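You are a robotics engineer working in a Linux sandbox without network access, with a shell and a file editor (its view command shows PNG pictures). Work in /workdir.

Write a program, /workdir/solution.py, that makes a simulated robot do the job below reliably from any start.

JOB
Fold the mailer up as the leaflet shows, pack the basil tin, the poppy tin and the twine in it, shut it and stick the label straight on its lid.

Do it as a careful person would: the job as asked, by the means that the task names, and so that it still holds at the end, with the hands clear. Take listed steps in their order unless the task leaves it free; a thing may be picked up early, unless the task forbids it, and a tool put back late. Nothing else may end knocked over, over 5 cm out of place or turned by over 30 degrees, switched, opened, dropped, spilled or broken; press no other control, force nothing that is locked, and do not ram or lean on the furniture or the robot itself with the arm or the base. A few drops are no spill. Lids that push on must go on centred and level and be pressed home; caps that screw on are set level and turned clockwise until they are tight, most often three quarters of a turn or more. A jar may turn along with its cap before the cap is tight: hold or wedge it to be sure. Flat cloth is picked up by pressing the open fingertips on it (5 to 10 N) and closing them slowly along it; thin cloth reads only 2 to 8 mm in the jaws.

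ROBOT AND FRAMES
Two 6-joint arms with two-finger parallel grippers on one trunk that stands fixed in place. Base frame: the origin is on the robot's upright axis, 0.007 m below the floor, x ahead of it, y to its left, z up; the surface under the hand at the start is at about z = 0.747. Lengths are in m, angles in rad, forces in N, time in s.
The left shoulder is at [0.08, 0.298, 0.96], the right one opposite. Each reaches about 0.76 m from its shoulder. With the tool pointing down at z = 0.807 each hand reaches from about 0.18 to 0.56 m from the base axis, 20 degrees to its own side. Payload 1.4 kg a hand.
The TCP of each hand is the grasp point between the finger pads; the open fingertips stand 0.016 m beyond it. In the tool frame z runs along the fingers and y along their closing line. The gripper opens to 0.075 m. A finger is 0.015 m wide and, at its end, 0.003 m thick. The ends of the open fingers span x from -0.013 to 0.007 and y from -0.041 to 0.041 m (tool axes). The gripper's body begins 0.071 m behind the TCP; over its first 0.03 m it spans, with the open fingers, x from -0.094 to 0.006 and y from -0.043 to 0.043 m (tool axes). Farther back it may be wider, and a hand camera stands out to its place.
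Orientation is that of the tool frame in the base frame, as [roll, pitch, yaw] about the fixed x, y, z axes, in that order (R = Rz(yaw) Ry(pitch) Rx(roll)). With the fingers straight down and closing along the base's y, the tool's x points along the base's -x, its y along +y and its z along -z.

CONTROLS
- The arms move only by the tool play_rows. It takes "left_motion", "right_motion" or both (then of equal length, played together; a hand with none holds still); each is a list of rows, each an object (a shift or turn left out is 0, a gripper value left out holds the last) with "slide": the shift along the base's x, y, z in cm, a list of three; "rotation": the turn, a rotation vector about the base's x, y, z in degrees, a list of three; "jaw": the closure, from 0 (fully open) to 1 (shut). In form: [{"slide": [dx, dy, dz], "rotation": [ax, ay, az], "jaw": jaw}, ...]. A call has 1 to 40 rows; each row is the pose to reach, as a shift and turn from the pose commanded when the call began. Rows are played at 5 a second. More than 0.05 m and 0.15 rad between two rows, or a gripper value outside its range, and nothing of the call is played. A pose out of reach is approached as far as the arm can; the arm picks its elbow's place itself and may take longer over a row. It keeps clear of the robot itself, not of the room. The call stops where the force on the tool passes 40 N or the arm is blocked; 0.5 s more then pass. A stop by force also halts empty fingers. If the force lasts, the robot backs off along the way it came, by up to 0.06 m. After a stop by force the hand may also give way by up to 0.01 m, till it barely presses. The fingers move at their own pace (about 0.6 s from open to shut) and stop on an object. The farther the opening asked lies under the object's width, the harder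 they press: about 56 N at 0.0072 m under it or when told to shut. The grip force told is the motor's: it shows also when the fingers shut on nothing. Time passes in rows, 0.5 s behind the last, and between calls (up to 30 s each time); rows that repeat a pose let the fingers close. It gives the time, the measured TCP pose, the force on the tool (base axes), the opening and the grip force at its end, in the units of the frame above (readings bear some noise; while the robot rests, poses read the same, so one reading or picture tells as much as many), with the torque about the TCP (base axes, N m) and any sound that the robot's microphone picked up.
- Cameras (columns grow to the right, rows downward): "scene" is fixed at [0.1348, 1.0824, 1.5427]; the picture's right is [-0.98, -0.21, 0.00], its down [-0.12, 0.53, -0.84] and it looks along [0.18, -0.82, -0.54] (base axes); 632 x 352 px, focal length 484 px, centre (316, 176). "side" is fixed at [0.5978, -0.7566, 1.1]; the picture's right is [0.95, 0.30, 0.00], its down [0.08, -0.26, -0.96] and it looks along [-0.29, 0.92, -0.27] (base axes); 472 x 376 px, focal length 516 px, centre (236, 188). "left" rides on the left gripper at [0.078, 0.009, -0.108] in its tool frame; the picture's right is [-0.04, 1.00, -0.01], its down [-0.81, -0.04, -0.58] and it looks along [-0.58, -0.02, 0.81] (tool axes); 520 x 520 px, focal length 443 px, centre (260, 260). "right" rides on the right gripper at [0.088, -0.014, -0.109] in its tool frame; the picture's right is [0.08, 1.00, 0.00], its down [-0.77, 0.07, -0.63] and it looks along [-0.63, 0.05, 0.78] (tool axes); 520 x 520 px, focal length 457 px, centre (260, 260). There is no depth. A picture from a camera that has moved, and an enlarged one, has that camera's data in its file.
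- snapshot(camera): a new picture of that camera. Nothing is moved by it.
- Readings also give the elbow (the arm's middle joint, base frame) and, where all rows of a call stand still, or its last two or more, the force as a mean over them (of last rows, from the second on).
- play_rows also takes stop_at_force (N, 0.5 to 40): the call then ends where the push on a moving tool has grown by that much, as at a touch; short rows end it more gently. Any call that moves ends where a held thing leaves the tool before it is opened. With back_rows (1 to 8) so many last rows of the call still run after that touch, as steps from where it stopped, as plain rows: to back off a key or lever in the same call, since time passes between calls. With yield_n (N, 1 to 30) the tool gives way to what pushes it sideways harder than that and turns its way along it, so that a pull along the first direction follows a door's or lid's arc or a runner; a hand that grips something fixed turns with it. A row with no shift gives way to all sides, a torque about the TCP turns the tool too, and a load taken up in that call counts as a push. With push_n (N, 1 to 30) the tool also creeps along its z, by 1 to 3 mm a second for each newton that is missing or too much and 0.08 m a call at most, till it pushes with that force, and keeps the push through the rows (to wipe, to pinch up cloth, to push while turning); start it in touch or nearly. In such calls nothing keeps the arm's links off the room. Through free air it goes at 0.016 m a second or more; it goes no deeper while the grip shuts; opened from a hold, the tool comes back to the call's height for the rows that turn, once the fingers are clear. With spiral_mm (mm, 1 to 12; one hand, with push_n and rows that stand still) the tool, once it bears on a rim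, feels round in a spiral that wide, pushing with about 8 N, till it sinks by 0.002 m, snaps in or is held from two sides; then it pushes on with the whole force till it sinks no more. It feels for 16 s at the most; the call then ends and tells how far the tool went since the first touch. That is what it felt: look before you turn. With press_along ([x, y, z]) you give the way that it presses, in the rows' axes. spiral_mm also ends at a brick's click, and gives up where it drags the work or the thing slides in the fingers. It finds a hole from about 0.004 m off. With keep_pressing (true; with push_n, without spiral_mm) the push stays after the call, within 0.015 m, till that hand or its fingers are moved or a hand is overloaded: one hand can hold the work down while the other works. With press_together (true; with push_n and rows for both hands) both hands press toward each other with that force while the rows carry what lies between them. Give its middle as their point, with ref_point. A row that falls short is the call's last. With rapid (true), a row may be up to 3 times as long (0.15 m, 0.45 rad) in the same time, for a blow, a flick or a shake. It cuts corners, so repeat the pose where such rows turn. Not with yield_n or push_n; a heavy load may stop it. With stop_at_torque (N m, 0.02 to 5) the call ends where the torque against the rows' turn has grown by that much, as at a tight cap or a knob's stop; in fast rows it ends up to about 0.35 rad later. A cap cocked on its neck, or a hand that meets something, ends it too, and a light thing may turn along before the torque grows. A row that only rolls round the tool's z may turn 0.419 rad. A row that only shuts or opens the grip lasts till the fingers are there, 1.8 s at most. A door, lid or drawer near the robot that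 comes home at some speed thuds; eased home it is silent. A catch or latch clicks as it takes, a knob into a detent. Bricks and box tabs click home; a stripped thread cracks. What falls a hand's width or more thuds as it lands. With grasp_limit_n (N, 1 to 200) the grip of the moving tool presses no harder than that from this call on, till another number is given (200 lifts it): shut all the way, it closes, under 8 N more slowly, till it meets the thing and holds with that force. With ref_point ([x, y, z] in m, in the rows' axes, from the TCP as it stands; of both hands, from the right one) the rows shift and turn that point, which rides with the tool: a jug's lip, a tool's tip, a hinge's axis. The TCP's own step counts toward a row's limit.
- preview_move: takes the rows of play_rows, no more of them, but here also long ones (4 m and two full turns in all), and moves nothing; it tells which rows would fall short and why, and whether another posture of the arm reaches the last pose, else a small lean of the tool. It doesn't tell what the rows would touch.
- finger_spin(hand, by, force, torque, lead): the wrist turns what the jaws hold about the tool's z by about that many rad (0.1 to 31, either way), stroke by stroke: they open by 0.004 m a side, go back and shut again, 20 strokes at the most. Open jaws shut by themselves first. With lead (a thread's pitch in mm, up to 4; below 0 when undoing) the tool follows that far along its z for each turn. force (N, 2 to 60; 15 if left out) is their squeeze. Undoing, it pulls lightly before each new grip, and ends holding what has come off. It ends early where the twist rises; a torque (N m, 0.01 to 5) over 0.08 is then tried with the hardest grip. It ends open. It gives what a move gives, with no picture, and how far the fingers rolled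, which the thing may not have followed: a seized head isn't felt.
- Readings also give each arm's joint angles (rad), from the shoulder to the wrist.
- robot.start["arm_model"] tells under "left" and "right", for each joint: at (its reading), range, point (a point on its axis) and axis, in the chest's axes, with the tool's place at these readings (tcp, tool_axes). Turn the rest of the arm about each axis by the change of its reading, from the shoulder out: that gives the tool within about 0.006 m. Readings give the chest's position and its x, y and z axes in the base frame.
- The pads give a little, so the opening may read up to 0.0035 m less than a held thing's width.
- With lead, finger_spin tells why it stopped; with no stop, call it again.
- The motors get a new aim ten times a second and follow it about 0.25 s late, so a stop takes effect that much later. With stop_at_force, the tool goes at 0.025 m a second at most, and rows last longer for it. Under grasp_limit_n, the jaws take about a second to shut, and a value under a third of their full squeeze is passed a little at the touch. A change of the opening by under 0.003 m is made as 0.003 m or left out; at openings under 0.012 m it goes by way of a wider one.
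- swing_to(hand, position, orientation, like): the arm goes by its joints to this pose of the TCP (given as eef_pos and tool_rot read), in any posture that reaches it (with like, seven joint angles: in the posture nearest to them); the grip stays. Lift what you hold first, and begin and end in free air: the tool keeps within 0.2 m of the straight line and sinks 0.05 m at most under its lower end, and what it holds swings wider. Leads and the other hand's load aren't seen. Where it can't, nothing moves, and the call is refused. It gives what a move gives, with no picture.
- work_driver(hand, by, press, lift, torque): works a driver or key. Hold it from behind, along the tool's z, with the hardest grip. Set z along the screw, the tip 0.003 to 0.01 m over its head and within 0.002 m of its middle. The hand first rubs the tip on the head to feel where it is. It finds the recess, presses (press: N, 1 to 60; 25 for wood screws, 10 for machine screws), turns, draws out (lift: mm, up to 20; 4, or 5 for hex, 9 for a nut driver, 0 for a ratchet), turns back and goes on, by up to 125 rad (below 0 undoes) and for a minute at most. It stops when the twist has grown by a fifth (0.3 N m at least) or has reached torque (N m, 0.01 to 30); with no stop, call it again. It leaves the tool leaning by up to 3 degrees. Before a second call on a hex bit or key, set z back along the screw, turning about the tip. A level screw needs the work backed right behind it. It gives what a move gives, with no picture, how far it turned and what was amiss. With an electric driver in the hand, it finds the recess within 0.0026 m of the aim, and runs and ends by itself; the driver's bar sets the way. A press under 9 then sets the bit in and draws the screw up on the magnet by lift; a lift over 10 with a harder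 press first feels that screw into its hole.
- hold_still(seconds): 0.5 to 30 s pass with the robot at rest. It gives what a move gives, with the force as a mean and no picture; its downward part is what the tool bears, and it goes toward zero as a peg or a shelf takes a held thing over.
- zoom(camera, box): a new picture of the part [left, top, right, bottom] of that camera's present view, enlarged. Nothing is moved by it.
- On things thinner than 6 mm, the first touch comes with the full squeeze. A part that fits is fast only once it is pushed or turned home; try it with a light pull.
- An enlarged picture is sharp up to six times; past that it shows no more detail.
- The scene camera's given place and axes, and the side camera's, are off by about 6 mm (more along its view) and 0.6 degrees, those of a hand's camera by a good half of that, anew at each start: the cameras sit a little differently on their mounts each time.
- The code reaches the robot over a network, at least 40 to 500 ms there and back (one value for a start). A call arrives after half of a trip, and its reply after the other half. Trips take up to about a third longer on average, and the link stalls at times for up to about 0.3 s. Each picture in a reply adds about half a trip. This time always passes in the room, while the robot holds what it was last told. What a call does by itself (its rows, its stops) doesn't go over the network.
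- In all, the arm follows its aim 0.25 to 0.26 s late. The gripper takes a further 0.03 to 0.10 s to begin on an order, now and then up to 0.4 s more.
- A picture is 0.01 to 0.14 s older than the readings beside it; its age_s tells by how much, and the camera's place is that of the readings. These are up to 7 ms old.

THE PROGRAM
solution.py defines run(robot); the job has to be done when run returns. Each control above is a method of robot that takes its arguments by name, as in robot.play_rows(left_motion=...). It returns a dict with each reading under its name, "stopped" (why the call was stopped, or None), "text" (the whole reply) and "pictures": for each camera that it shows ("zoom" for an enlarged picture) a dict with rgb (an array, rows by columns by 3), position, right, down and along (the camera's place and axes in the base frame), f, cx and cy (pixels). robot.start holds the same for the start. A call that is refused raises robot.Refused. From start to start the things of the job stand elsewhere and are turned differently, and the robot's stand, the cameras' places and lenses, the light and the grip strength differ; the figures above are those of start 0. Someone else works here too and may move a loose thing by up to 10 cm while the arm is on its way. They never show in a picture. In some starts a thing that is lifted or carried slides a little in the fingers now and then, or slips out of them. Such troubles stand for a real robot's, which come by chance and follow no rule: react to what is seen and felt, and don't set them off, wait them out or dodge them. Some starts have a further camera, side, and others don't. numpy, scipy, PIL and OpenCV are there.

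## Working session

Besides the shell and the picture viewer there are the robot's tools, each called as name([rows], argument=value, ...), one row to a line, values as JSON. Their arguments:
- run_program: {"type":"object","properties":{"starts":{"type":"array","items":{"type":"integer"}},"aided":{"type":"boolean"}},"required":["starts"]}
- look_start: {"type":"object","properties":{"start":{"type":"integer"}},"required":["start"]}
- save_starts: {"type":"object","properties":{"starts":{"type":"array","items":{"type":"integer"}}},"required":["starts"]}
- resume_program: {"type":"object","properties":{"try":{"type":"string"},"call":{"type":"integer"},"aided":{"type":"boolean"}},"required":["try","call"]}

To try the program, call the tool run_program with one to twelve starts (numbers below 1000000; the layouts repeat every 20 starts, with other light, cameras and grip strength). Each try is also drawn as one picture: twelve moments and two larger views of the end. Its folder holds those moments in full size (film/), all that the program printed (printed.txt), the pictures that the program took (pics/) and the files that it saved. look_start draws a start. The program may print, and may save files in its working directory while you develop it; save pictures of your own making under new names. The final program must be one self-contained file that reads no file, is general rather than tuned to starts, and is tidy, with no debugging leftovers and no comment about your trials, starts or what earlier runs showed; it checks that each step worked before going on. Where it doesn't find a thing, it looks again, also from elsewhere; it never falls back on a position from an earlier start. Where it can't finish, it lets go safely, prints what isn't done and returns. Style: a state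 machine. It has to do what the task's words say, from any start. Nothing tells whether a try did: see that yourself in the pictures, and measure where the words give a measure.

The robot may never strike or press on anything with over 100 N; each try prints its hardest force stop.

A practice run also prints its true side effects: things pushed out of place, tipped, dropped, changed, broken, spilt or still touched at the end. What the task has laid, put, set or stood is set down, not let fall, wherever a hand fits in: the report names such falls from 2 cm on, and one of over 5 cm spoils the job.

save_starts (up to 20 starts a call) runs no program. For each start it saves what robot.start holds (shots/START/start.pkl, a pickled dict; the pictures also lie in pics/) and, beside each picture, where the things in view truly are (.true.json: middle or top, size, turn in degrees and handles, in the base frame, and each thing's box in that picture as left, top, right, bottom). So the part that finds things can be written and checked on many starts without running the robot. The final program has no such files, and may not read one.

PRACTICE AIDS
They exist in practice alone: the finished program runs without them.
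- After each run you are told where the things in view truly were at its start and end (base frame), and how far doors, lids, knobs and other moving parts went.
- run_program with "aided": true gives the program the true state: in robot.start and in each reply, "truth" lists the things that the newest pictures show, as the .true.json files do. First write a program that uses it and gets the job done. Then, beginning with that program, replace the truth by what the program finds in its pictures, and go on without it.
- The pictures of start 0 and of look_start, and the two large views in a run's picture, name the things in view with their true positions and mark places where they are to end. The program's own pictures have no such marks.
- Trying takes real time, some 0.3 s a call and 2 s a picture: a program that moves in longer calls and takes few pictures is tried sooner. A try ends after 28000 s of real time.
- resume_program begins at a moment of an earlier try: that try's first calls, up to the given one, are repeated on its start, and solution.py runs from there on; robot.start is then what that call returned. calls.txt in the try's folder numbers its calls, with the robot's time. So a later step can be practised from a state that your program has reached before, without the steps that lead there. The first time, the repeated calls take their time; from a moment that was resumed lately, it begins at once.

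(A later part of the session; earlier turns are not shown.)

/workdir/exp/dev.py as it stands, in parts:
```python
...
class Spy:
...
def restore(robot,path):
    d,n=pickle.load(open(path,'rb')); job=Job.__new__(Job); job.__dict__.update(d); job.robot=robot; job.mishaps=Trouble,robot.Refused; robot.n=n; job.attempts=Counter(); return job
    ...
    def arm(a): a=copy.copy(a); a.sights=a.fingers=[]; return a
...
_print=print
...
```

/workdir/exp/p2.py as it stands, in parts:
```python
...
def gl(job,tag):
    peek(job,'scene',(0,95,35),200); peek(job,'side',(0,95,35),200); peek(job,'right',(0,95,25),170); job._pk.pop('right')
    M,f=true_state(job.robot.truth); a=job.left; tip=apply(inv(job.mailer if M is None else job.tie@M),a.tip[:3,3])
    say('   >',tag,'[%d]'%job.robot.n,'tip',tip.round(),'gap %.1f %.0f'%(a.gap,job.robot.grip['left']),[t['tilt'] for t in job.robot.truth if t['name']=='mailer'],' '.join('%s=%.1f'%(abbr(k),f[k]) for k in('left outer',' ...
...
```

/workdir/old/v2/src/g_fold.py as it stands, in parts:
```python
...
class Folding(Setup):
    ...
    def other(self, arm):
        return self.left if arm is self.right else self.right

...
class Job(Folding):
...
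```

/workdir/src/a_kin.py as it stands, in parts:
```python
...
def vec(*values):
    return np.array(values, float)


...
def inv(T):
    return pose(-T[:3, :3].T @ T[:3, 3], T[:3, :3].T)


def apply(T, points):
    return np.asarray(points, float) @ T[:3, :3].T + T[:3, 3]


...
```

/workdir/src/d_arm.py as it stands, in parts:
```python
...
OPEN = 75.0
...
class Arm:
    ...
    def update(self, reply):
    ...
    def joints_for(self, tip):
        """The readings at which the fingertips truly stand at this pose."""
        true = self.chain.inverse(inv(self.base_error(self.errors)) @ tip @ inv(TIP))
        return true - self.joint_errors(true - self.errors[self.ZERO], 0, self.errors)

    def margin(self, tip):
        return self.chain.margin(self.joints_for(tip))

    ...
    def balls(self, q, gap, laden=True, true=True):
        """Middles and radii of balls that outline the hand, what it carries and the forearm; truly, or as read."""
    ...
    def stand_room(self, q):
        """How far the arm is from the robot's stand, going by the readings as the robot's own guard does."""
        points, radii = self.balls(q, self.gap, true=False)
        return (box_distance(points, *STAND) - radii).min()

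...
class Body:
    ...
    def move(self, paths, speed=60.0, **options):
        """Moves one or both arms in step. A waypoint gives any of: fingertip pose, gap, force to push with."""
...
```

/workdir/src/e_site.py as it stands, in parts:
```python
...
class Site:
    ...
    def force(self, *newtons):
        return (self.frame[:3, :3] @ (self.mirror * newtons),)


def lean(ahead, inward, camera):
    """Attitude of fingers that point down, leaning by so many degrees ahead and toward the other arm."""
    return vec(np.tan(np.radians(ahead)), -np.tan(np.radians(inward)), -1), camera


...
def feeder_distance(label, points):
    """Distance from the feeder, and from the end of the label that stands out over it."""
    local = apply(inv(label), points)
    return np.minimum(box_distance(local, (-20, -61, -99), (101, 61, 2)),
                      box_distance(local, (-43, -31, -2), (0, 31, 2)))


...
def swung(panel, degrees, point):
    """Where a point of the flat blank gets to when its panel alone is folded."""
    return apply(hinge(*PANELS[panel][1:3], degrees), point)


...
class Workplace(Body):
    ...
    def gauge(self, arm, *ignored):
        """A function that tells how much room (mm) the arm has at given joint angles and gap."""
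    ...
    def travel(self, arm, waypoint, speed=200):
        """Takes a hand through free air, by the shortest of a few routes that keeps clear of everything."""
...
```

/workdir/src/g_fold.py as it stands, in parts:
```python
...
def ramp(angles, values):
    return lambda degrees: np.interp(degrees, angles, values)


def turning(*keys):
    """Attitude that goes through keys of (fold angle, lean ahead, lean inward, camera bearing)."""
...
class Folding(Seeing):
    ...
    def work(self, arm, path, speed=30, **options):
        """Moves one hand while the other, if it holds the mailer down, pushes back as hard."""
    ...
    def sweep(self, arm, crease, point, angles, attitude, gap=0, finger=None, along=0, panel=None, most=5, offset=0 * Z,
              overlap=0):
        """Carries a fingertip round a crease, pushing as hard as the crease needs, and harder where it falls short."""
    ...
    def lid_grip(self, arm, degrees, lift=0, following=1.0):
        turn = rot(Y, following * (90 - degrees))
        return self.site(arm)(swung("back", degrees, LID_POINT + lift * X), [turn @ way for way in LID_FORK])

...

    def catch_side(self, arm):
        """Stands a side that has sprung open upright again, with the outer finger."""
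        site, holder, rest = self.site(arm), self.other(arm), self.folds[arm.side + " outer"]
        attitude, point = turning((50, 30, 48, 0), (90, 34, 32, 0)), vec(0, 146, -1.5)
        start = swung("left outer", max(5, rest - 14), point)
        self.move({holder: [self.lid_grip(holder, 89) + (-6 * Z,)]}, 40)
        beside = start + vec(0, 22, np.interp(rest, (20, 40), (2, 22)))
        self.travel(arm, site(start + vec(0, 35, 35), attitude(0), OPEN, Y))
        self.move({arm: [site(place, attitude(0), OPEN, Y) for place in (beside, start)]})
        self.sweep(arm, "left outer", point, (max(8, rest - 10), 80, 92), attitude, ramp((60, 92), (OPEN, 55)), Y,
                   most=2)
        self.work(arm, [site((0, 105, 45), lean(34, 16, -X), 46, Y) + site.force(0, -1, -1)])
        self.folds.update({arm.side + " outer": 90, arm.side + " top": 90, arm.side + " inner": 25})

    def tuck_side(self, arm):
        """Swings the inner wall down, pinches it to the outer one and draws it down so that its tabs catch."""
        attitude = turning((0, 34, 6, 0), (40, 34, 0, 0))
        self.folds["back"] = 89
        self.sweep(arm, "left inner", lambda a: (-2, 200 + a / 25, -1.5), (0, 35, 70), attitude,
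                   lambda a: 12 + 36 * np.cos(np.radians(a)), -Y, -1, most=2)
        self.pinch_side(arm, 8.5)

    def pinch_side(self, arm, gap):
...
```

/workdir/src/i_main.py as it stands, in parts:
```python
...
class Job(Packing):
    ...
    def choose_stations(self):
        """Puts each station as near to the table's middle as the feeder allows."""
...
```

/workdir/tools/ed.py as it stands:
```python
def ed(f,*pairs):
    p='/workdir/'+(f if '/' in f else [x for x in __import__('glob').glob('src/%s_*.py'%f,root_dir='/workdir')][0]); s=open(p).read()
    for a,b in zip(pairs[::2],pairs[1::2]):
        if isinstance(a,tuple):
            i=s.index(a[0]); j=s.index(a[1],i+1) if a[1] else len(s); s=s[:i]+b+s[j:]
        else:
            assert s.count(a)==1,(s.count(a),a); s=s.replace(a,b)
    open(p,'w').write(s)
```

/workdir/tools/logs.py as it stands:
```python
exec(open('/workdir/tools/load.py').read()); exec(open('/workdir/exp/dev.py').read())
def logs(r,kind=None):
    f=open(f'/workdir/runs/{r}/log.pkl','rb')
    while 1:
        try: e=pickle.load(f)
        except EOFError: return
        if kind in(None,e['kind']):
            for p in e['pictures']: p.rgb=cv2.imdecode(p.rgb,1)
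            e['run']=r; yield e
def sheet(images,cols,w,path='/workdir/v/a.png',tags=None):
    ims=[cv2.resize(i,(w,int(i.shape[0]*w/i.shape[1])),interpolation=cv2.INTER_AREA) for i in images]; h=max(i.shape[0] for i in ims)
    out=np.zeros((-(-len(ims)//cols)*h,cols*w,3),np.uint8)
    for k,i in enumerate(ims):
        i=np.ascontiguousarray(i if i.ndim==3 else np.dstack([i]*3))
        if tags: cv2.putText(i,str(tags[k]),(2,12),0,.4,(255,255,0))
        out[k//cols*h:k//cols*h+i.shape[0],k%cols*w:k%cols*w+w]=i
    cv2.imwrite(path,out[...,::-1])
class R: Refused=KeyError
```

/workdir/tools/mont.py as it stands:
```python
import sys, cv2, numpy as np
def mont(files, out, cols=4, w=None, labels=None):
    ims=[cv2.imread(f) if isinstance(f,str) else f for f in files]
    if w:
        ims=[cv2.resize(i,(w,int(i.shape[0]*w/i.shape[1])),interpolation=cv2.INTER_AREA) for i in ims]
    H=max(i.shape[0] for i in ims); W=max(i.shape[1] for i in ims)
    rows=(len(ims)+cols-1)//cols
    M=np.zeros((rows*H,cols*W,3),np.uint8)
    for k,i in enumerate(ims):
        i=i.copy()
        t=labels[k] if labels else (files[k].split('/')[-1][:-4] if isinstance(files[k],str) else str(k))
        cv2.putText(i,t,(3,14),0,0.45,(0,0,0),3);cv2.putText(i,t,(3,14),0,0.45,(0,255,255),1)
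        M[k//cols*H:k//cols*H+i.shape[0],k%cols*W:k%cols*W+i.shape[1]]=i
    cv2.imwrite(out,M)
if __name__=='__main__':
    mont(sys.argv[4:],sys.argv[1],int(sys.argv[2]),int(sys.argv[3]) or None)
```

```bash
cd /workdir; grep -v "fit \[\|lid gap" runs/110_start316/trace.txt | cut -c1-170; python3 tools/mont.py v/a.png 6 270 $(ls runs/110_start316/pics/*_zoom.png | sort -V | head -24)
```

```text
LEFT_SIDE #0 call 489 t 0
    left outer 80:1.8/-2 92:2.0/3
    left inner 35:2.9/-7 70:1.8/-3
   > before [517] tip [-6. 98. 17.] gap 24.4 0 [0] LO=88.9 LT=63.1 LI=103.1 F=83.1 B=86.4 LFE=89.3
   > pinched [523] tip [ -5. 102.  14.] gap 9.2 5 [0] LO=90.0 LT=68.2 LI=111.8 F=83.1 B=86.0 LFE=89.6
   > drawn [529] tip [ -8. 100.  13.] gap 9.2 5 [0] LO=90.0 LT=68.6 LI=111.4 F=83.1 B=86.0 LFE=89.5
   > wiggled [535] tip [-14.  99.   5.] gap 9.2 5 [0] LO=90.0 LT=69.7 LI=110.4 F=83.1 B=85.1 LFE=89.5
LEFT_SIDE #1 call 546 t 1127
    left outer 80:1.8/-2 92:2.0/3
    left inner 35:2.9/-8 70:1.8/-4
   > before [578] tip [-9. 97. 16.] gap 24.6 0 [0] LO=88.9 LT=62.5 LI=102.5 F=82.9 B=85.9 LFE=89.3
   > pinched [584] tip [ -9. 102.  14.] gap 8.4 38 [0] LO=90.2 LT=67.0 LI=113.0 F=82.9 B=85.9 LFE=89.7
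   > drawn [590] tip [-11. 100.  14.] gap 8.4 39 [0] LO=90.1 LT=67.0 LI=113.0 F=82.9 B=85.9 LFE=89.6
   > wiggled [596] tip [-14.  99.  12.] gap 8.4 39 [0] LO=90.1 LT=66.9 LI=113.0 F=82.9 B=85.9 LFE=89.6
LEFT_SIDE #2 call 607 t 1221
    left outer 80:1.8/-3 92:1.9/3
    left inner 35:2.9/-7 70:1.8/-4
   > before [638] tip [-7. 98. 16.] gap 24.0 1 [0] LO=89.0 LT=62.8 LI=104.1 F=82.9 B=86.5 LFE=89.3
   > pinched [644] tip [ -7. 102.  15.] gap 9.0 7 [0] LO=90.1 LT=66.5 LI=113.4 F=82.9 B=86.5 LFE=89.6
   > again [650] tip [ -5. 102.  18.] gap 9.0 5 [1] LO=90.2 LT=65.7 LI=114.1 F=82.9 B=86.9 LFE=89.7
   > drawn [656] tip [ -8. 100.  16.] gap 9.2 5 [0] LO=90.1 LT=65.9 LI=113.9 F=82.9 B=86.9 LFE=89.7
   > wiggled [662] tip [-13. 100.   9.] gap 9.2 5 [0] LO=90.1 LT=67.1 LI=112.8 F=82.9 B=86.3 LFE=89.6
LEFT_SIDE #3 call 673 t 1320
```

View /workdir/v/a.png

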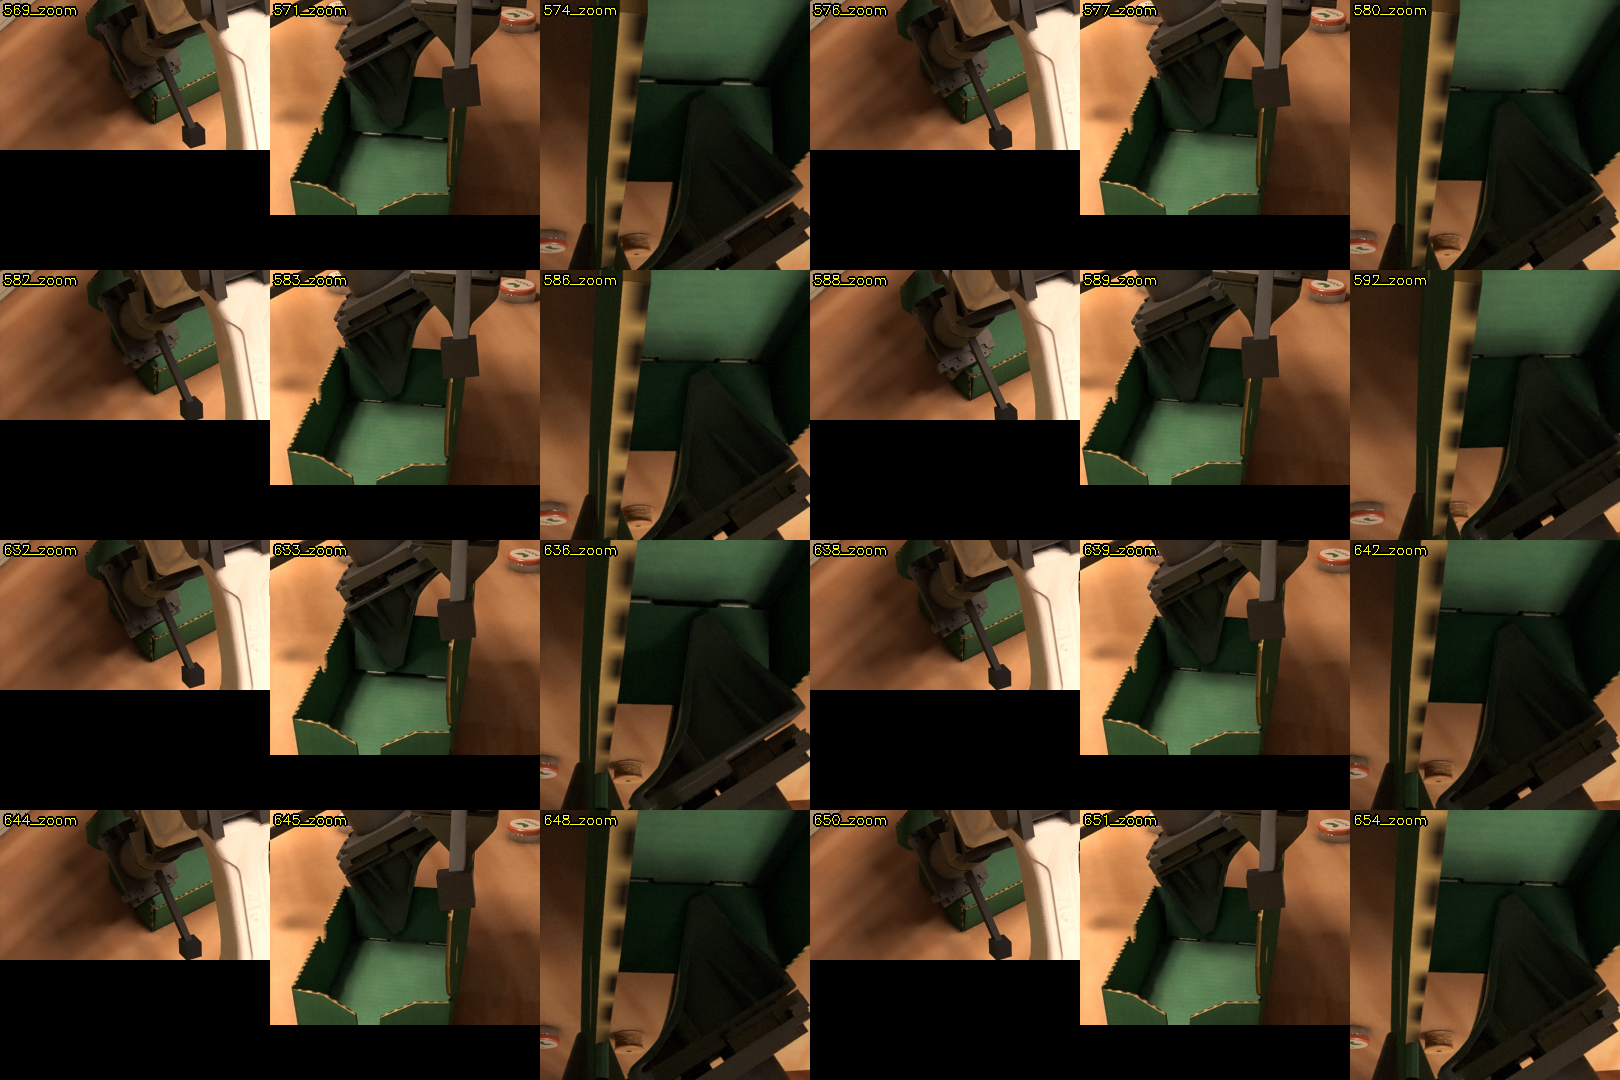

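```bash
cd /workdir; python3 - <<'E'
import re
exec(open('tools/ed.py').read())
s=open('src/g_fold.py').read()
old=s[s.index('    def catch_side'):s.index('    def tuck_side')]
new='''    def catch_side(self, arm):
        """Stands a side that has sprung open upright with the outer finger, and creases its top with the inner one."""
        def point(degrees):
            return np.interp(degrees, (20, 35), (-20, 0)), 146, -1.5

        site, holder, rest = self.site(arm), self.other(arm), self.folds[arm.side + " outer"]
        attitude, first = turning((50, 30, 48, 0), (90, 34, 32, 0)), max(10, rest - 14)
        start = swung("left outer", first, point(first))
        beside = start + vec(0, 22, np.interp(rest, (20, 40), (2, 22)))
        # A side that lies low has to pass the lid's wing.
        leaning = 78 if rest < 35 and not self.fixed else 89
        self.move({holder: [self.lid_grip(holder, leaning) + (-6 * Z,)]}, 40)
        self.travel(arm, site(start + vec(0, 35, 35), attitude(0), OPEN, Y))
        self.move({arm: [site(place, attitude(0), OPEN, Y) for place in (beside, start)]})
        self.sweep(arm, "left outer", point, (first + 4, 80, 92), attitude, ramp((60, 92), (OPEN, 55)), Y, most=2)
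        self.move({holder: [self.lid_grip(holder, 90)]}, 40)
        self.work(arm, [site((0, 105, 41), lean(32, 45, -X), 21, Y) + site.force(0, -3, 0)], 60)
        self.press(arm, *site.force(0, -3, -20))
        self.work(arm, [site.force(0, -3, 0), site((0, 105, 45), lean(34, 16, -X), 46, Y) + site.force(0, -1, -1)], 60)
        self.folds.update({arm.side + " outer": 90, arm.side + " top": 90, arm.side + " inner": 25})

'''
ed('g',old,new)
E
cat >> exp/p2.py <<'E'
_press=Job.press
def press(job,arm,force):
    if abs(force[1])>1: gl(job,'fork')
    _press(job,arm,force)
    if abs(force[1])>1: gl(job,'creased %s'%arm.force.round())
Job.press=press
E
cat > /tmp/g.py <<'E'
exec(open('/workdir/tools/logs.py').read())
for path in ('109_start296/state_611_RIGHT_SIDE.pkl','109_start277/state_525_RIGHT_SIDE.pkl'):
    j=restore(R(),'runs/'+path); j.mailer=j.stations['right side']; a=j.right; site=j.site(a)
    for p,att,g in (((-20,181,41),(30,48),75),((-20,168,8),(30,48),75),((-20,146,6),(30,48),75),((-20,144,13),(30,48),75),((0,138,24),(30,48),75),((-20,138,24),(30,48),75),((0,132,31),(30,48),75),((0,105,41),(32,45),21),((0,105,34),(32,45),21),((-22,192,14),(20,48),0)):
        T,g=site(p,lean(*att,-X),g,Y); q=a.joints_for(T); m,r=a.balls(q,g); d=feeder_distance(j.feeder,m)-r; k=d.argmin()
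        _print(p,'margin %.2f'%a.chain.margin(q),q,'room %.0f'%j.gauge(a,'card','arm')(q,g),'feeder %.0f'%d[k],apply(inv(T),m[k]).round(),r[k],'stand %.0f'%a.stand_room(q))
E
python3 /tmp/g.py; E=p2 ./mk "STOP='RIGHT_SIDE'; TRIES={'LEFT_SIDE':2}; STATE='/workdir/runs/109_start316/state_489_LEFT_SIDE.pkl'"
```

```text
(-20, 181, 41) margin 0.51 [ 0.5  0.4  2.5 -0.6 -0.4  1. ] room 27 feeder 27 [-94. -56. -57.] 0.0 stand 39
(-20, 168, 8) margin 0.54 [ 0.5  0.5  2.5 -0.7 -0.3  1. ] room 25 feeder 25 [-94. -38. -57.] 0.0 stand 37
(-20, 146, 6) margin 0.60 [ 0.6  0.6  2.5 -0.7 -0.3  1.1] room 26 feeder 28 [-94. -38. -57.] 0.0 stand 41
(-20, 144, 13) margin 0.60 [ 0.6  0.5  2.5 -0.7 -0.3  1.1] room 28 feeder 28 [-94. -38. -57.] 0.0 stand 41
(0, 138, 24) margin 0.69 [ 0.5  0.5  2.4 -0.6 -0.3  1.1] room 7 feeder 7 [-94. -56. -57.] 0.0 stand 62
(-20, 138, 24) margin 0.62 [ 0.6  0.5  2.4 -0.6 -0.3  1.1] room 27 feeder 27 [-94. -56. -57.] 0.0 stand 43
(0, 132, 31) margin 0.71 [ 0.6  0.5  2.3 -0.5 -0.3  1.1] room 9 feeder 9 [-94. -56. -57.] 0.0 stand 64
(0, 105, 41) margin 0.73 [ 0.6  0.5  2.3 -0.5 -0.2  1.1] room 26 feeder 26 [-94. -29. -57.] 0.0 stand 62
(0, 105, 34) margin 0.73 [ 0.6  0.6  2.3 -0.6 -0.2  1.1] room 22 feeder 22 [-94. -29. -57.] 0.0 stand 62
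(-22, 192, 14) margin 0.54 [ 0.3  0.6  2.5 -0.6 -0.6  0.8] room 14 feeder 14 [-94.  -0. -57.] 0.0 stand 35
(-20, 181, 41) margin 0.60 [ 0.   0.3  2.5 -0.2 -0.8  0.4] room 25 feeder 25 [-94. -56. -57.] 0.0 stand 66
(-20, 168, 8) margin 0.57 [ 0.1  0.4  2.5 -0.4 -0.7  0.4] room 28 feeder 31 [-94. -38. -57.] 0.0 stand 64
(-20, 146, 6) margin 0.56 [ 0.1  0.5  2.5 -0.5 -0.7  0.5] room 26 feeder 31 [-94. -56. -57.] 0.0 stand 64
(-20, 144, 13) margin 0.56 [ 0.2  0.4  2.5 -0.5 -0.7  0.5] room 32 feeder 32 [-94. -56. -57.] 0.0 stand 64
(0, 138, 24) margin 0.66 [ 0.2  0.4  2.4 -0.4 -0.7  0.5] room 15 feeder 15 [-94. -61. -69.] 0.0 stand 84
(-20, 138, 24) margin 0.57 [ 0.2  0.4  2.5 -0.5 -0.7  0.5] room 34 feeder 34 [-94. -56. -57.] 0.0 stand 64
(0, 132, 31) margin 0.66 [ 0.2  0.4  2.4 -0.4 -0.7  0.5] room 17 feeder 17 [-94. -61. -69.] 0.0 stand 84
(0, 105, 41) margin 0.62 [ 0.2  0.4  2.4 -0.5 -0.6  0.6] room 43 feeder 43 [-82. -31. -92.] 12.0 stand 80
(0, 105, 34) margin 0.62 [ 0.2  0.4  2.4 -0.5 -0.6  0.6] room 40 feeder 40 [-82. -31. -92.] 12.0 stand 80
(-22, 192, 14) margin 0.69 [-0.1  0.6  2.3 -0.  -0.8  0.1] room 21 feeder 21 [-94.  -0. -69.] 0.0 stand 74
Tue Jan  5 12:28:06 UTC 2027
```

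resume_program(try="109_start316", call=489, aided=true)

```text
start 316: the program ran to its end; ended at 1151 s after 78 calls; force stops 0; side effects: none; picture: runs/111_start316/film.png
truly, at the start (base frame, m): mailer middle [0.346, 0.18, 0.742], turned -94.0 degrees; basil tin middle [0.514, 0.418, 0.749], turned -172.0 degrees; mailer inside top [0.35, 0.18, 0.743], turned -94.0 degrees; poppy tin middle [0.342, 0.429, 0.749], turned -162.0 degrees; twine middle [0.35, 0.486, 0.751], turned -178.0 degrees; label middle [0.477, -0.143, 0.816], turned -106.0 degrees; mailer right front ear middle [0.257, 0.063, 0.742], turned to -0.0 degrees (shut 90.0, open 0.0); mailer right wall top middle [0.334, 0.019, 0.742], turned to 0.0 degrees (shut 90.0, open 0.0); mailer right inner wall middle [0.332, -0.011, 0.742], turned to 0.0 degrees (shut 90.0, open 0.0); mailer right outer wall middle [0.336, 0.05, 0.742], turned to -0.0 degrees (shut 90.0, open 0.0); mailer right back ear middle [0.417, 0.051, 0.742], turned to 0.0 degrees (shut 90.0, open 0.0); mailer front wall middle [0.265, 0.186, 0.742], turned to -0.0 degrees (shut 90.0, open 0.0); mailer left front ear middle [0.275, 0.309, 0.742], turned to -0.0 degrees (shut 90.0, open 0.0); mailer left outer wall middle [0.355, 0.311, 0.742], turned to -0.0 degrees (shut 90.0, open 0.0); mailer left wall top middle [0.358, 0.342, 0.742], turned to 0.0 degrees (shut 90.0, open 0.0); mailer left inner wall middle [0.36, 0.372, 0.742], turned to 0.0 degrees (shut 90.0, open 0.0)
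truly, at the end (base frame, m): mailer middle [0.389, 0.1, 0.742], turned -101.0 degrees; basil tin middle [0.349, 0.518, 0.749], turned -172.0 degrees; mailer inside top [0.393, 0.099, 0.743], turned -101.0 degrees; poppy tin middle [0.558, 0.487, 0.749], turned 123.0 degrees; twine middle [0.456, 0.517, 0.751], turned -179.0 degrees; label middle [0.477, -0.143, 0.816], turned -106.0 degrees; mailer left lid wing middle [0.465, 0.199, 0.85], turned to 10.3 degrees (shut 90.0, open 0.0); mailer right lid wing middle [0.427, -0.021, 0.85], turned to 0.1 degrees (shut 90.0, open 0.0); mailer left wall top middle [0.408, 0.198, 0.798], turned to 80.6 degrees (shut 90.0, open 0.0); mailer right front ear middle [0.339, 0.002, 0.769], turned to 76.7 degrees (shut 90.0, open 0.0); mailer left front ear middle [0.377, 0.204, 0.769], turned to 89.5 degrees (shut 90.0, open 0.0); mailer left outer wall middle [0.409, 0.201, 0.77], turned to 89.5 degrees (shut 90.0, open 0.0); mailer left inner wall middle [0.407, 0.194, 0.771], turned to 98.6 degrees (shut 90.0, open 0.0); mailer tuck flap middle [0.45, 0.088, 0.926], turned to 1.3 degrees (shut 90.0, open 0.0); mailer right back ear middle [0.402, -0.008, 0.769], turned to 80.3 degrees (shut 90.0, open 0.0); mailer left back ear middle [0.439, 0.192, 0.769], turned to 89.5 degrees (shut 90.0, open 0.0)
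truly, parts that move: mailer right front ear turns from 90 (shut) to 0 (open) degrees: -0 at the start, -0 to 76.8 on the way, 76.7 at the end; mailer right wall top turns from 90 (shut) to 0 (open) degrees: 0 at the start, 0 to 0 on the way, -0 at the end; mailer right inner wall turns from 90 (shut) to 0 (open) degrees: 0 at the start, 0 to 0 on the way, 0 at the end; mailer right outer wall turns from 90 (shut) to 0 (open) degrees: -0 at the start, -0 to 0.9 on the way, 0.6 at the end; mailer right back ear turns from 90 (shut) to 0 (open) degrees: 0 at the start, 0 to 80.4 on the way, 80.3 at the end; mailer front wall turns from 90 (shut) to 0 (open) degrees: -0 at the start, -0 to 88 on the way, 88 at the end; mailer left front ear turns from 90 (shut) to 0 (open) degrees: -0 at the start, -0 to 90 on the way, 89.5 at the end; mailer left outer wall turns from 90 (shut) to 0 (open) degrees: -0 at the start, -0 to 90.4 on the way, 89.5 at the end
LEFT_SIDE RIGHT_SIDE
```

```bash
cd /workdir; grep -v "lid gap" runs/111_start316/trace.txt | cut -c1-170
```

```text
LEFT_SIDE #0 call 489 t 0
  fit [496] 0.85 moved -15 -5 0.1 B=85 | err 1.2 -0.2 -0.2 LI=78/66 LT=47/40
  fit [502] 0.82 moved 10 4 -0.3  | err 2.5 -2.0 0.3 LI=78/66 LT=47/40
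    left outer 80:1.8/-2 92:2.0/3
   > fork [516] tip [  3. 100.  49.] gap 21.0 2 [0] LO=90.0 LT=47.7 LI=83.9 F=82.6 B=86.0 LFE=89.6
   > creased [ 3. -3. 17.] [523] tip [ -1. 102.  39.] gap 22.0 8 [0] LO=88.4 LT=80.3 LI=78.9 F=82.9 B=86.1 LFE=89.2
    left inner 35:2.9/-7 70:1.8/-4
   > before [531] tip [-6. 99. 16.] gap 24.4 0 [0] LO=88.9 LT=67.7 LI=100.1 F=83.6 B=86.2 LFE=89.3
   > pinched [537] tip [ -6. 102.  15.] gap 9.2 7 [0] LO=89.9 LT=70.5 LI=109.6 F=83.6 B=86.3 LFE=89.5
   > drawn [543] tip [ -9. 100.  14.] gap 9.2 6 [0] LO=89.9 LT=71.0 LI=109.1 F=83.6 B=86.3 LFE=89.5
   > wiggled [549] tip [-14. 100.   7.] gap 9.2 6 [0] LO=90.0 LT=74.2 LI=106.1 F=83.6 B=85.6 LFE=89.5
  fit [554] 0.89 moved -11 -3 -0.4 LO=91 LT=80 LI=99 | err 0.7 -0.5 0.1 LT=80/74
  [559] ['heard: click, click']
  fit [567] 0.95 moved 3 -0 -0.8  | err 1.1 -0.8 -0.1 
RIGHT_SIDE #0 call 567 t 1150
```

```bash
cd /workdir; python3 - <<'E'
exec(open('tools/ed.py').read())
ed('g','np.interp(degrees, (20, 35), (-20, 0))','np.interp(degrees, (45, 75), (-18, 0))','lean(32, 45, -X), 21, Y)','lean(32, 52, -X), 22, Y)','site.force(0, -3, -20))\n        self.work','site.force(0, -3, -26))\n        self.work')
E
cat > /tmp/g.py <<'E'
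exec(open('/workdir/tools/logs.py').read())
import glob
W={}
for path in sorted(glob.glob('runs/10[69]_*/state_*_SQUARE.pkl')+glob.glob('runs/09[89]_*/state_*_SQUARE.pkl')):
  j=restore(R(),path); j.choose_stations()
  for a in j.arms:
    j.mailer=j.stations[a.side+' side']; site=j.site(a)
    for p,att,g in (((-18,168,8),(30,48),75),((-18,146,6),(30,48),75),((-18,138,24),(30,48),75),((-9,126,36),(31,44),75),((0,105,41),(32,52),22),((0,105,30),(32,52),22)):
        T,g=site(p,lean(*att,-X),g,Y); q=a.joints_for(T); m,r=a.balls(q,g); d=feeder_distance(j.feeder,m)-r
        W.setdefault((a.side,p),[]).append((100*a.chain.margin(q),d.min(),a.stand_room(q),100*abs(q[4])))
for k,v in W.items(): _print(k,np.min(v,0).round())
E
python3 /tmp/g.py; E=p2 ./mk "STOP='RIGHT_SIDE'; TRIES={'LEFT_SIDE':2}; STATE='/workdir/runs/109_start316/state_489_LEFT_SIDE.pkl'"
```

```text
('left', (-18, 168, 8)) [ 54. 264.  54.  67.]
('left', (-18, 146, 6)) [ 53. 250.  54.  63.]
('left', (-18, 138, 24)) [ 53. 247.  54.  61.]
('left', (-9, 126, 36)) [ 56. 231.  60.  49.]
('left', (0, 105, 41)) [ 60. 234.  72.  66.]
('left', (0, 105, 30)) [ 60. 234.  71.  66.]
('right', (-18, 168, 8)) [35. 23. 27. 29.]
('right', (-18, 146, 6)) [38. 26. 30. 25.]
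('right', (-18, 138, 24)) [39. 24. 33. 24.]
('right', (-9, 126, 36)) [45. 23. 45. 14.]
('right', (0, 105, 41)) [46. 11. 51. 29.]
('right', (0, 105, 30)) [46. 12. 50. 29.]
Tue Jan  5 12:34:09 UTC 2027
```

resume_program(try="109_start316", call=489, aided=true)

```text
start 316: the program ran to its end; ended at 1253 s after 152 calls; force stops 0; side effects: none; picture: runs/112_start316/film.png
truly, at the start (base frame, m): mailer middle [0.346, 0.18, 0.742], turned -94.0 degrees; basil tin middle [0.514, 0.418, 0.749], turned -172.0 degrees; mailer inside top [0.35, 0.18, 0.743], turned -94.0 degrees; poppy tin middle [0.342, 0.429, 0.749], turned -162.0 degrees; twine middle [0.35, 0.486, 0.751], turned -178.0 degrees; label middle [0.477, -0.143, 0.816], turned -106.0 degrees; mailer right front ear middle [0.257, 0.063, 0.742], turned to -0.0 degrees (shut 90.0, open 0.0); mailer right wall top middle [0.334, 0.019, 0.742], turned to 0.0 degrees (shut 90.0, open 0.0); mailer right inner wall middle [0.332, -0.011, 0.742], turned to 0.0 degrees (shut 90.0, open 0.0); mailer right outer wall middle [0.336, 0.05, 0.742], turned to -0.0 degrees (shut 90.0, open 0.0); mailer right back ear middle [0.417, 0.051, 0.742], turned to 0.0 degrees (shut 90.0, open 0.0); mailer front wall middle [0.265, 0.186, 0.742], turned to -0.0 degrees (shut 90.0, open 0.0); mailer left front ear middle [0.275, 0.309, 0.742], turned to -0.0 degrees (shut 90.0, open 0.0); mailer left outer wall middle [0.355, 0.311, 0.742], turned to -0.0 degrees (shut 90.0, open 0.0); mailer left wall top middle [0.358, 0.342, 0.742], turned to 0.0 degrees (shut 90.0, open 0.0); mailer left inner wall middle [0.36, 0.372, 0.742], turned to 0.0 degrees (shut 90.0, open 0.0)
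truly, at the end (base frame, m): mailer middle [0.391, 0.097, 0.742], turned -101.0 degrees; basil tin middle [0.349, 0.518, 0.749], turned -172.0 degrees; mailer inside top [0.395, 0.096, 0.743], turned -101.0 degrees; poppy tin middle [0.558, 0.487, 0.749], turned 123.0 degrees; twine middle [0.456, 0.517, 0.751], turned -179.0 degrees; label middle [0.477, -0.143, 0.816], turned -106.0 degrees; mailer left inner wall middle [0.413, 0.208, 0.801], turned to 67.6 degrees (shut 90.0, open 0.0); mailer left wall top middle [0.418, 0.233, 0.788], turned to 40.5 degrees (shut 90.0, open 0.0); mailer left lid wing middle [0.491, 0.191, 0.847], turned to 11.1 degrees (shut 90.0, open 0.0); mailer right lid wing middle [0.451, -0.029, 0.846], turned to 0.1 degrees (shut 90.0, open 0.0); mailer left front ear middle [0.378, 0.205, 0.77], turned to 82.1 degrees (shut 90.0, open 0.0); mailer right front ear middle [0.338, 0.0, 0.77], turned to 76.7 degrees (shut 90.0, open 0.0); mailer left outer wall middle [0.414, 0.216, 0.763], turned to 50.2 degrees (shut 90.0, open 0.0); mailer right back ear middle [0.409, -0.012, 0.774], turned to 80.3 degrees (shut 90.0, open 0.0); mailer left back ear middle [0.449, 0.19, 0.774], turned to 83.8 degrees (shut 90.0, open 0.0); mailer right wall top middle [0.36, -0.062, 0.743], turned to -0.0 degrees (shut 90.0, open 0.0)
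truly, parts that move: mailer right front ear turns from 90 (shut) to 0 (open) degrees: -0 at the start, -0 to 76.8 on the way, 76.7 at the end; mailer right wall top turns from 90 (shut) to 0 (open) degrees: 0 at the start, 0 to 0 on the way, -0 at the end; mailer right inner wall turns from 90 (shut) to 0 (open) degrees: 0 at the start, 0 to 0 on the way, 0 at the end; mailer right outer wall turns from 90 (shut) to 0 (open) degrees: -0 at the start, -0 to 1 on the way, 1 at the end; mailer right back ear turns from 90 (shut) to 0 (open) degrees: 0 at the start, 0 to 80.4 on the way, 80.3 at the end; mailer front wall turns from 90 (shut) to 0 (open) degrees: -0 at the start, -0 to 84.8 on the way, 84.8 at the end; mailer left front ear turns from 90 (shut) to 0 (open) degrees: -0 at the start, -0 to 90 on the way, 82.1 at the end; mailer left outer wall turns from 90 (shut) to 0 (open) degrees: -0 at the start, -0 to 90.4 on the way, 50.2 at the end
LEFT_SIDE3
```

```bash
cd /workdir; grep -v "lid gap\|fit \[" runs/112_start316/trace.txt | cut -c1-170; python3 tools/mont.py v/a.png 4 400 $(ls runs/111_start316/pics/*_zoom.png | sort -V | sed -n '2,3p;5,6p') $(ls runs/112_start316/pics/*_zoom.png | sort -V | sed -n '2,3p;5,6p'); grep -n "top\"\|inner\"\|outer\"\|ear\"" src/b_model.py | cut -c1-200
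```

```text
LEFT_SIDE #0 call 489 t 0
    left outer 80:1.8/-2 92:1.9/3
   > fork [516] tip [ -1. 104.  48.] gap 22.2 3 [0] LO=84.9 LT=47.8 LI=84.4 F=82.6 B=87.2 LFE=88.5 LBE=88.9
  [517] ['stopped in row 5 (left hand): the held thing left the tool']
   > creased [ 4. -3. 23.] [526] tip [ -5. 104.  39.] gap 23.6 10 [0] LO=85.0 LT=65.0 LI=70.0 F=83.6 B=87.3 LFE=88.6
    left inner 35:2.9/-6 70:1.8/-4
   > before [534] tip [ -9. 100.  16.] gap 23.8 0 [0] LO=89.1 LT=64.0 LI=104.2 F=84.6 B=86.9 LFE=89.3
   > pinched [540] tip [ -9. 102.  14.] gap 9.2 5 [0] LO=90.1 LT=67.6 LI=112.3 F=84.6 B=87.1 LFE=89.6
   > drawn [546] tip [-11. 100.  14.] gap 9.2 5 [0] LO=90.1 LT=67.9 LI=112.0 F=84.6 B=87.0 LFE=89.6
   > wiggled [552] tip [-18.  99.   5.] gap 9.2 6 [0] LO=90.1 LT=68.7 LI=111.3 F=84.6 B=85.8 LFE=89.6
LEFT_SIDE #1 call 563 t 1142
    left outer 80:1.8/-3 92:1.9/3
   > fork [594] tip [ -3. 105.  47.] gap 22.2 4 [0] LO=84.2 LT=47.8 LI=85.5 F=83.6 B=87.6 LFE=88.4 LBE=88.8
  [595] ['stopped in row 5 (left hand): the held thing left the tool']
   > creased [ 2. -2. 24.] [604] tip [ -7. 105.  39.] gap 23.6 12 [0] LO=84.5 LT=64.1 LI=70.9 F=84.7 B=87.6 LFE=88.6
    left inner 35:2.9/-7 70:1.8/-3
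   > before [612] tip [-10.  99.  16.] gap 24.4 0 [0] LO=89.0 LT=62.8 LI=103.8 F=84.8 B=87.3 LFE=89.3
   > pinched [618] tip [-10. 102.  15.] gap 8.4 36 [0] LO=90.1 LT=66.5 LI=113.4 F=84.8 B=87.4 LFE=89.6
   > drawn [624] tip [-12. 100.  15.] gap 8.4 36 [0] LO=90.1 LT=66.4 LI=113.5 F=84.8 B=87.4 LFE=89.6
   > wiggled [630] tip [-17.  99.  12.] gap 8.4 36 [0] LO=90.1 LT=66.5 LI=113.5 F=84.8 B=87.5 LFE=89.6
LEFT_SIDE #2 call 641 t 1252
27:                ("front ear", "front", 100, [(-x, y) for x, y in ear]),
28:                ("back ear", "back", 100, ear),
29:                ("outer", "floor", 103.3, [(-55.5, 103.3), (-55.5, 159.8), (55.5, 159.8), (55.5, 103.3)]),
30:                ("top", side + " outer", 158.3, [(-51.5, 159.8), (-51.5, 165.1), (51.5, 165.1), (51.5, 159.8)]),
31:                ("inner", side + " top", 165.1, [(-51.5, 165.1), (-48.8, 219.3), (48.8, 219.3), (51.5, 165.1)]),
```

View /workdir/v/a.png

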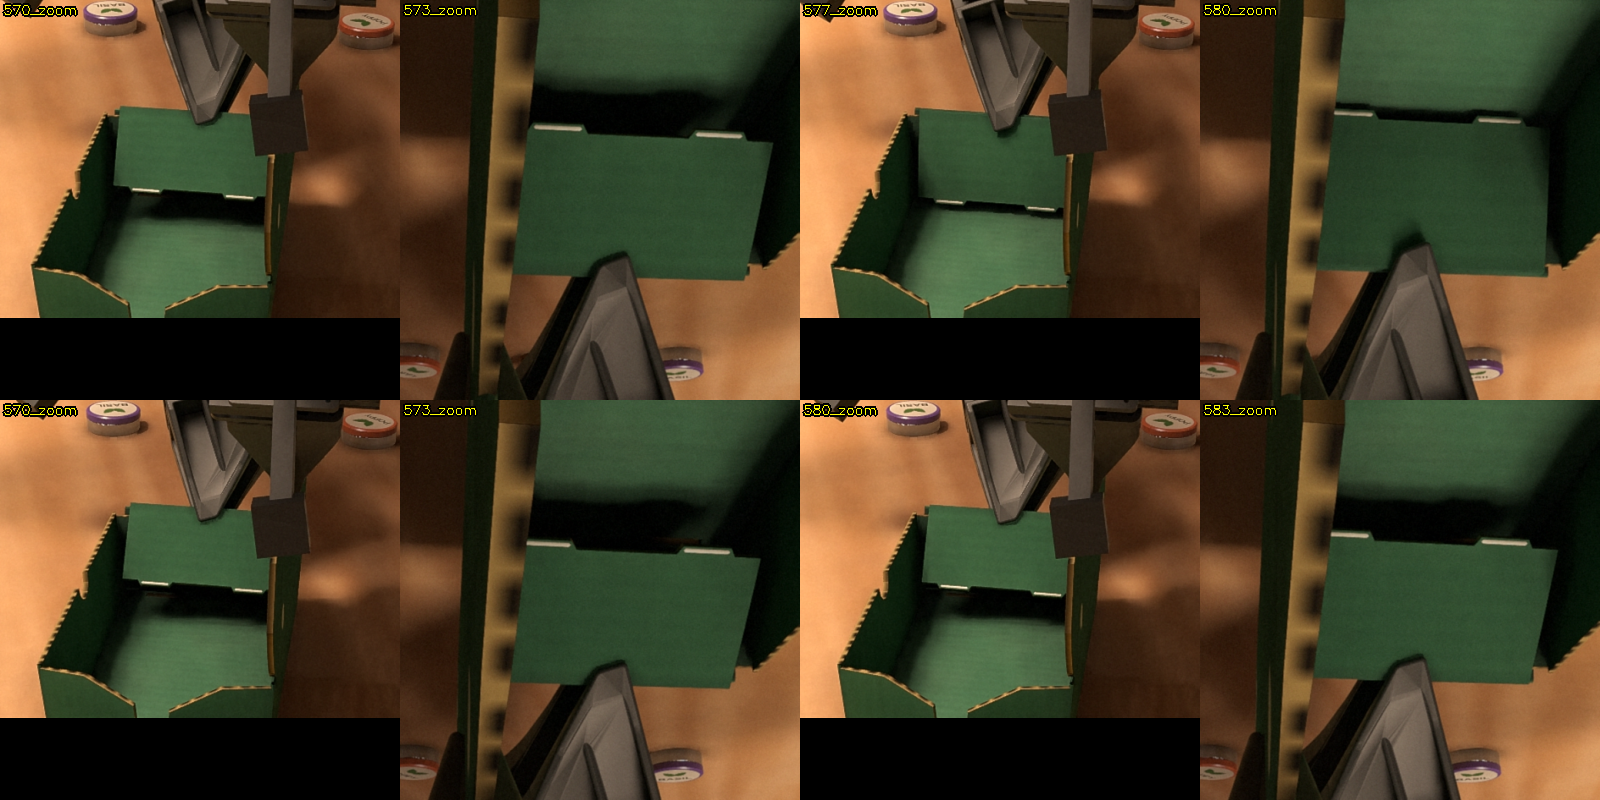

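```bash
cd /workdir; python3 - <<'E'
exec(open('tools/ed.py').read())
ed('g','''        self.work(arm, [site((0, 105, 41), lean(32, 52, -X), 22, Y) + site.force(0, -3, 0)], 60)
        self.press(arm, *site.force(0, -3, -26))
''','''        self.work(arm, [site((0, 105, 43), lean(32, 44, -X), 21, Y) + site.force(0, -4.5, 0),
                        site.force(0, -3, -8), (24.5,) + site.force(0, -2, -14)], 60)
        self.press(arm, *site.force(0, -2.5, -25))
''')
E
E=p2 ./mk "STOP='RIGHT_SIDE'; TRIES={'LEFT_SIDE':1}; STATE='/workdir/runs/109_start316/state_489_LEFT_SIDE.pkl'"
```

```text
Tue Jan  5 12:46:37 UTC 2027
```

resume_program(try="109_start316", call=489, aided=true)

```text
start 316: the program ran to its end; ended at 1143 s after 74 calls; force stops 0; side effects: none; picture: runs/113_start316/film.png
truly, at the start (base frame, m): mailer middle [0.346, 0.18, 0.742], turned -94.0 degrees; basil tin middle [0.514, 0.418, 0.749], turned -172.0 degrees; mailer inside top [0.35, 0.18, 0.743], turned -94.0 degrees; poppy tin middle [0.342, 0.429, 0.749], turned -162.0 degrees; twine middle [0.35, 0.486, 0.751], turned -178.0 degrees; label middle [0.477, -0.143, 0.816], turned -106.0 degrees; mailer right front ear middle [0.257, 0.063, 0.742], turned to -0.0 degrees (shut 90.0, open 0.0); mailer right wall top middle [0.334, 0.019, 0.742], turned to 0.0 degrees (shut 90.0, open 0.0); mailer right inner wall middle [0.332, -0.011, 0.742], turned to 0.0 degrees (shut 90.0, open 0.0); mailer right outer wall middle [0.336, 0.05, 0.742], turned to -0.0 degrees (shut 90.0, open 0.0); mailer right back ear middle [0.417, 0.051, 0.742], turned to 0.0 degrees (shut 90.0, open 0.0); mailer front wall middle [0.265, 0.186, 0.742], turned to -0.0 degrees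 (shut 90.0, open 0.0); mailer left front ear middle [0.275, 0.309, 0.742], turned to -0.0 degrees (shut 90.0, open 0.0); mailer left outer wall middle [0.355, 0.311, 0.742], turned to -0.0 degrees (shut 90.0, open 0.0); mailer left wall top middle [0.358, 0.342, 0.742], turned to 0.0 degrees (shut 90.0, open 0.0); mailer left inner wall middle [0.36, 0.372, 0.742], turned to 0.0 degrees (shut 90.0, open 0.0)
truly, at the end (base frame, m): mailer middle [0.388, 0.096, 0.742], turned -101.0 degrees; basil tin middle [0.349, 0.518, 0.749], turned -172.0 degrees; mailer inside top [0.392, 0.095, 0.743], turned -101.0 degrees; poppy tin middle [0.558, 0.487, 0.749], turned 123.0 degrees; twine middle [0.456, 0.517, 0.751], turned -179.0 degrees; label middle [0.477, -0.143, 0.816], turned -106.0 degrees; mailer left inner wall middle [0.409, 0.207, 0.801], turned to 67.1 degrees (shut 90.0, open 0.0); mailer left wall top middle [0.414, 0.232, 0.788], turned to 40.5 degrees (shut 90.0, open 0.0); mailer left lid wing middle [0.486, 0.191, 0.847], turned to 13.0 degrees (shut 90.0, open 0.0); mailer right lid wing middle [0.449, -0.03, 0.846], turned to 0.1 degrees (shut 90.0, open 0.0); mailer right front ear middle [0.335, -0.001, 0.77], turned to 76.7 degrees (shut 90.0, open 0.0); mailer left front ear middle [0.375, 0.204, 0.77], turned to 81.7 degrees (shut 90.0, open 0.0); mailer left outer wall middle [0.411, 0.215, 0.763], turned to 50.1 degrees (shut 90.0, open 0.0); mailer right back ear middle [0.407, -0.013, 0.774], turned to 80.3 degrees (shut 90.0, open 0.0); mailer left back ear middle [0.445, 0.189, 0.774], turned to 83.8 degrees (shut 90.0, open 0.0); mailer right wall top middle [0.358, -0.063, 0.743], turned to -0.0 degrees (shut 90.0, open 0.0)
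truly, parts that move: mailer right front ear turns from 90 (shut) to 0 (open) degrees: -0 at the start, -0 to 76.8 on the way, 76.7 at the end; mailer right wall top turns from 90 (shut) to 0 (open) degrees: 0 at the start, 0 to 0 on the way, -0 at the end; mailer right inner wall turns from 90 (shut) to 0 (open) degrees: 0 at the start, 0 to 0 on the way, 0 at the end; mailer right outer wall turns from 90 (shut) to 0 (open) degrees: -0 at the start, -0 to 0.9 on the way, 0.9 at the end; mailer right back ear turns from 90 (shut) to 0 (open) degrees: 0 at the start, 0 to 80.4 on the way, 80.3 at the end; mailer front wall turns from 90 (shut) to 0 (open) degrees: -0 at the start, -0 to 84.4 on the way, 84.3 at the end; mailer left front ear turns from 90 (shut) to 0 (open) degrees: -0 at the start, -0 to 90 on the way, 81.7 at the end; mailer left outer wall turns from 90 (shut) to 0 (open) degrees: -0 at the start, -0 to 90.4 on the way, 50.1 at the end
LEFT_SIDE2
```

```bash
cd /workdir; grep -v "lid gap\|fit \[" runs/113_start316/trace.txt | cut -c1-170; cat exp/pinch.py | head -40
```

```text
LEFT_SIDE #0 call 489 t 0
    left outer 80:1.8/-3 92:1.9/2
   > fork [516] tip [ -9. 102.  39.] gap 25.4 5 [0] LO=86.3 LT=61.2 LI=80.8 F=83.0 B=87.7 LFE=88.8
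   > creased [ 3. -4. 21.] [523] tip [-12. 102.  34.] gap 26.2 10 [0] LO=86.7 LT=70.9 LI=72.6 F=83.5 B=87.7 LFE=88.9
    left inner 35:2.9/-7 70:1.8/-3
   > before [531] tip [-7. 99. 16.] gap 24.6 0 [0] LO=89.0 LT=63.3 LI=104.1 F=84.4 B=87.8 LFE=89.3
  [532] ['stopped in row 4 (left hand): the held thing left the tool']
   > pinched [540] tip [ -8. 102.   9.] gap 8.6 26 [0] LO=90.1 LT=67.0 LI=112.9 F=84.4 B=87.9 LFE=89.6
   > drawn [546] tip [-11. 100.   7.] gap 8.6 25 [0] LO=90.1 LT=67.0 LI=112.9 F=84.4 B=87.9 LFE=89.6
   > wiggled [552] tip [-14.  99.   5.] gap 8.6 25 [0] LO=90.1 LT=67.2 LI=112.8 F=84.4 B=87.9 LFE=89.6
LEFT_SIDE #1 call 563 t 1142


_pf=Job.pinch_flap
def pf(job,arm,lever):
    import os
    r=np.random.default_rng(int.from_bytes(os.urandom(4),'little'))
    if job.attempts[Step.SHUT]==0:
        e=vec(r.choice([-1,1])*r.uniform(4,9),r.uniform(-4,4),r.uniform(-5,5)); say('error',e.round()); job.mailer=job.mailer@pose(e)
    return _pf(job,arm,lever)
Job.pinch_flap=pf
```

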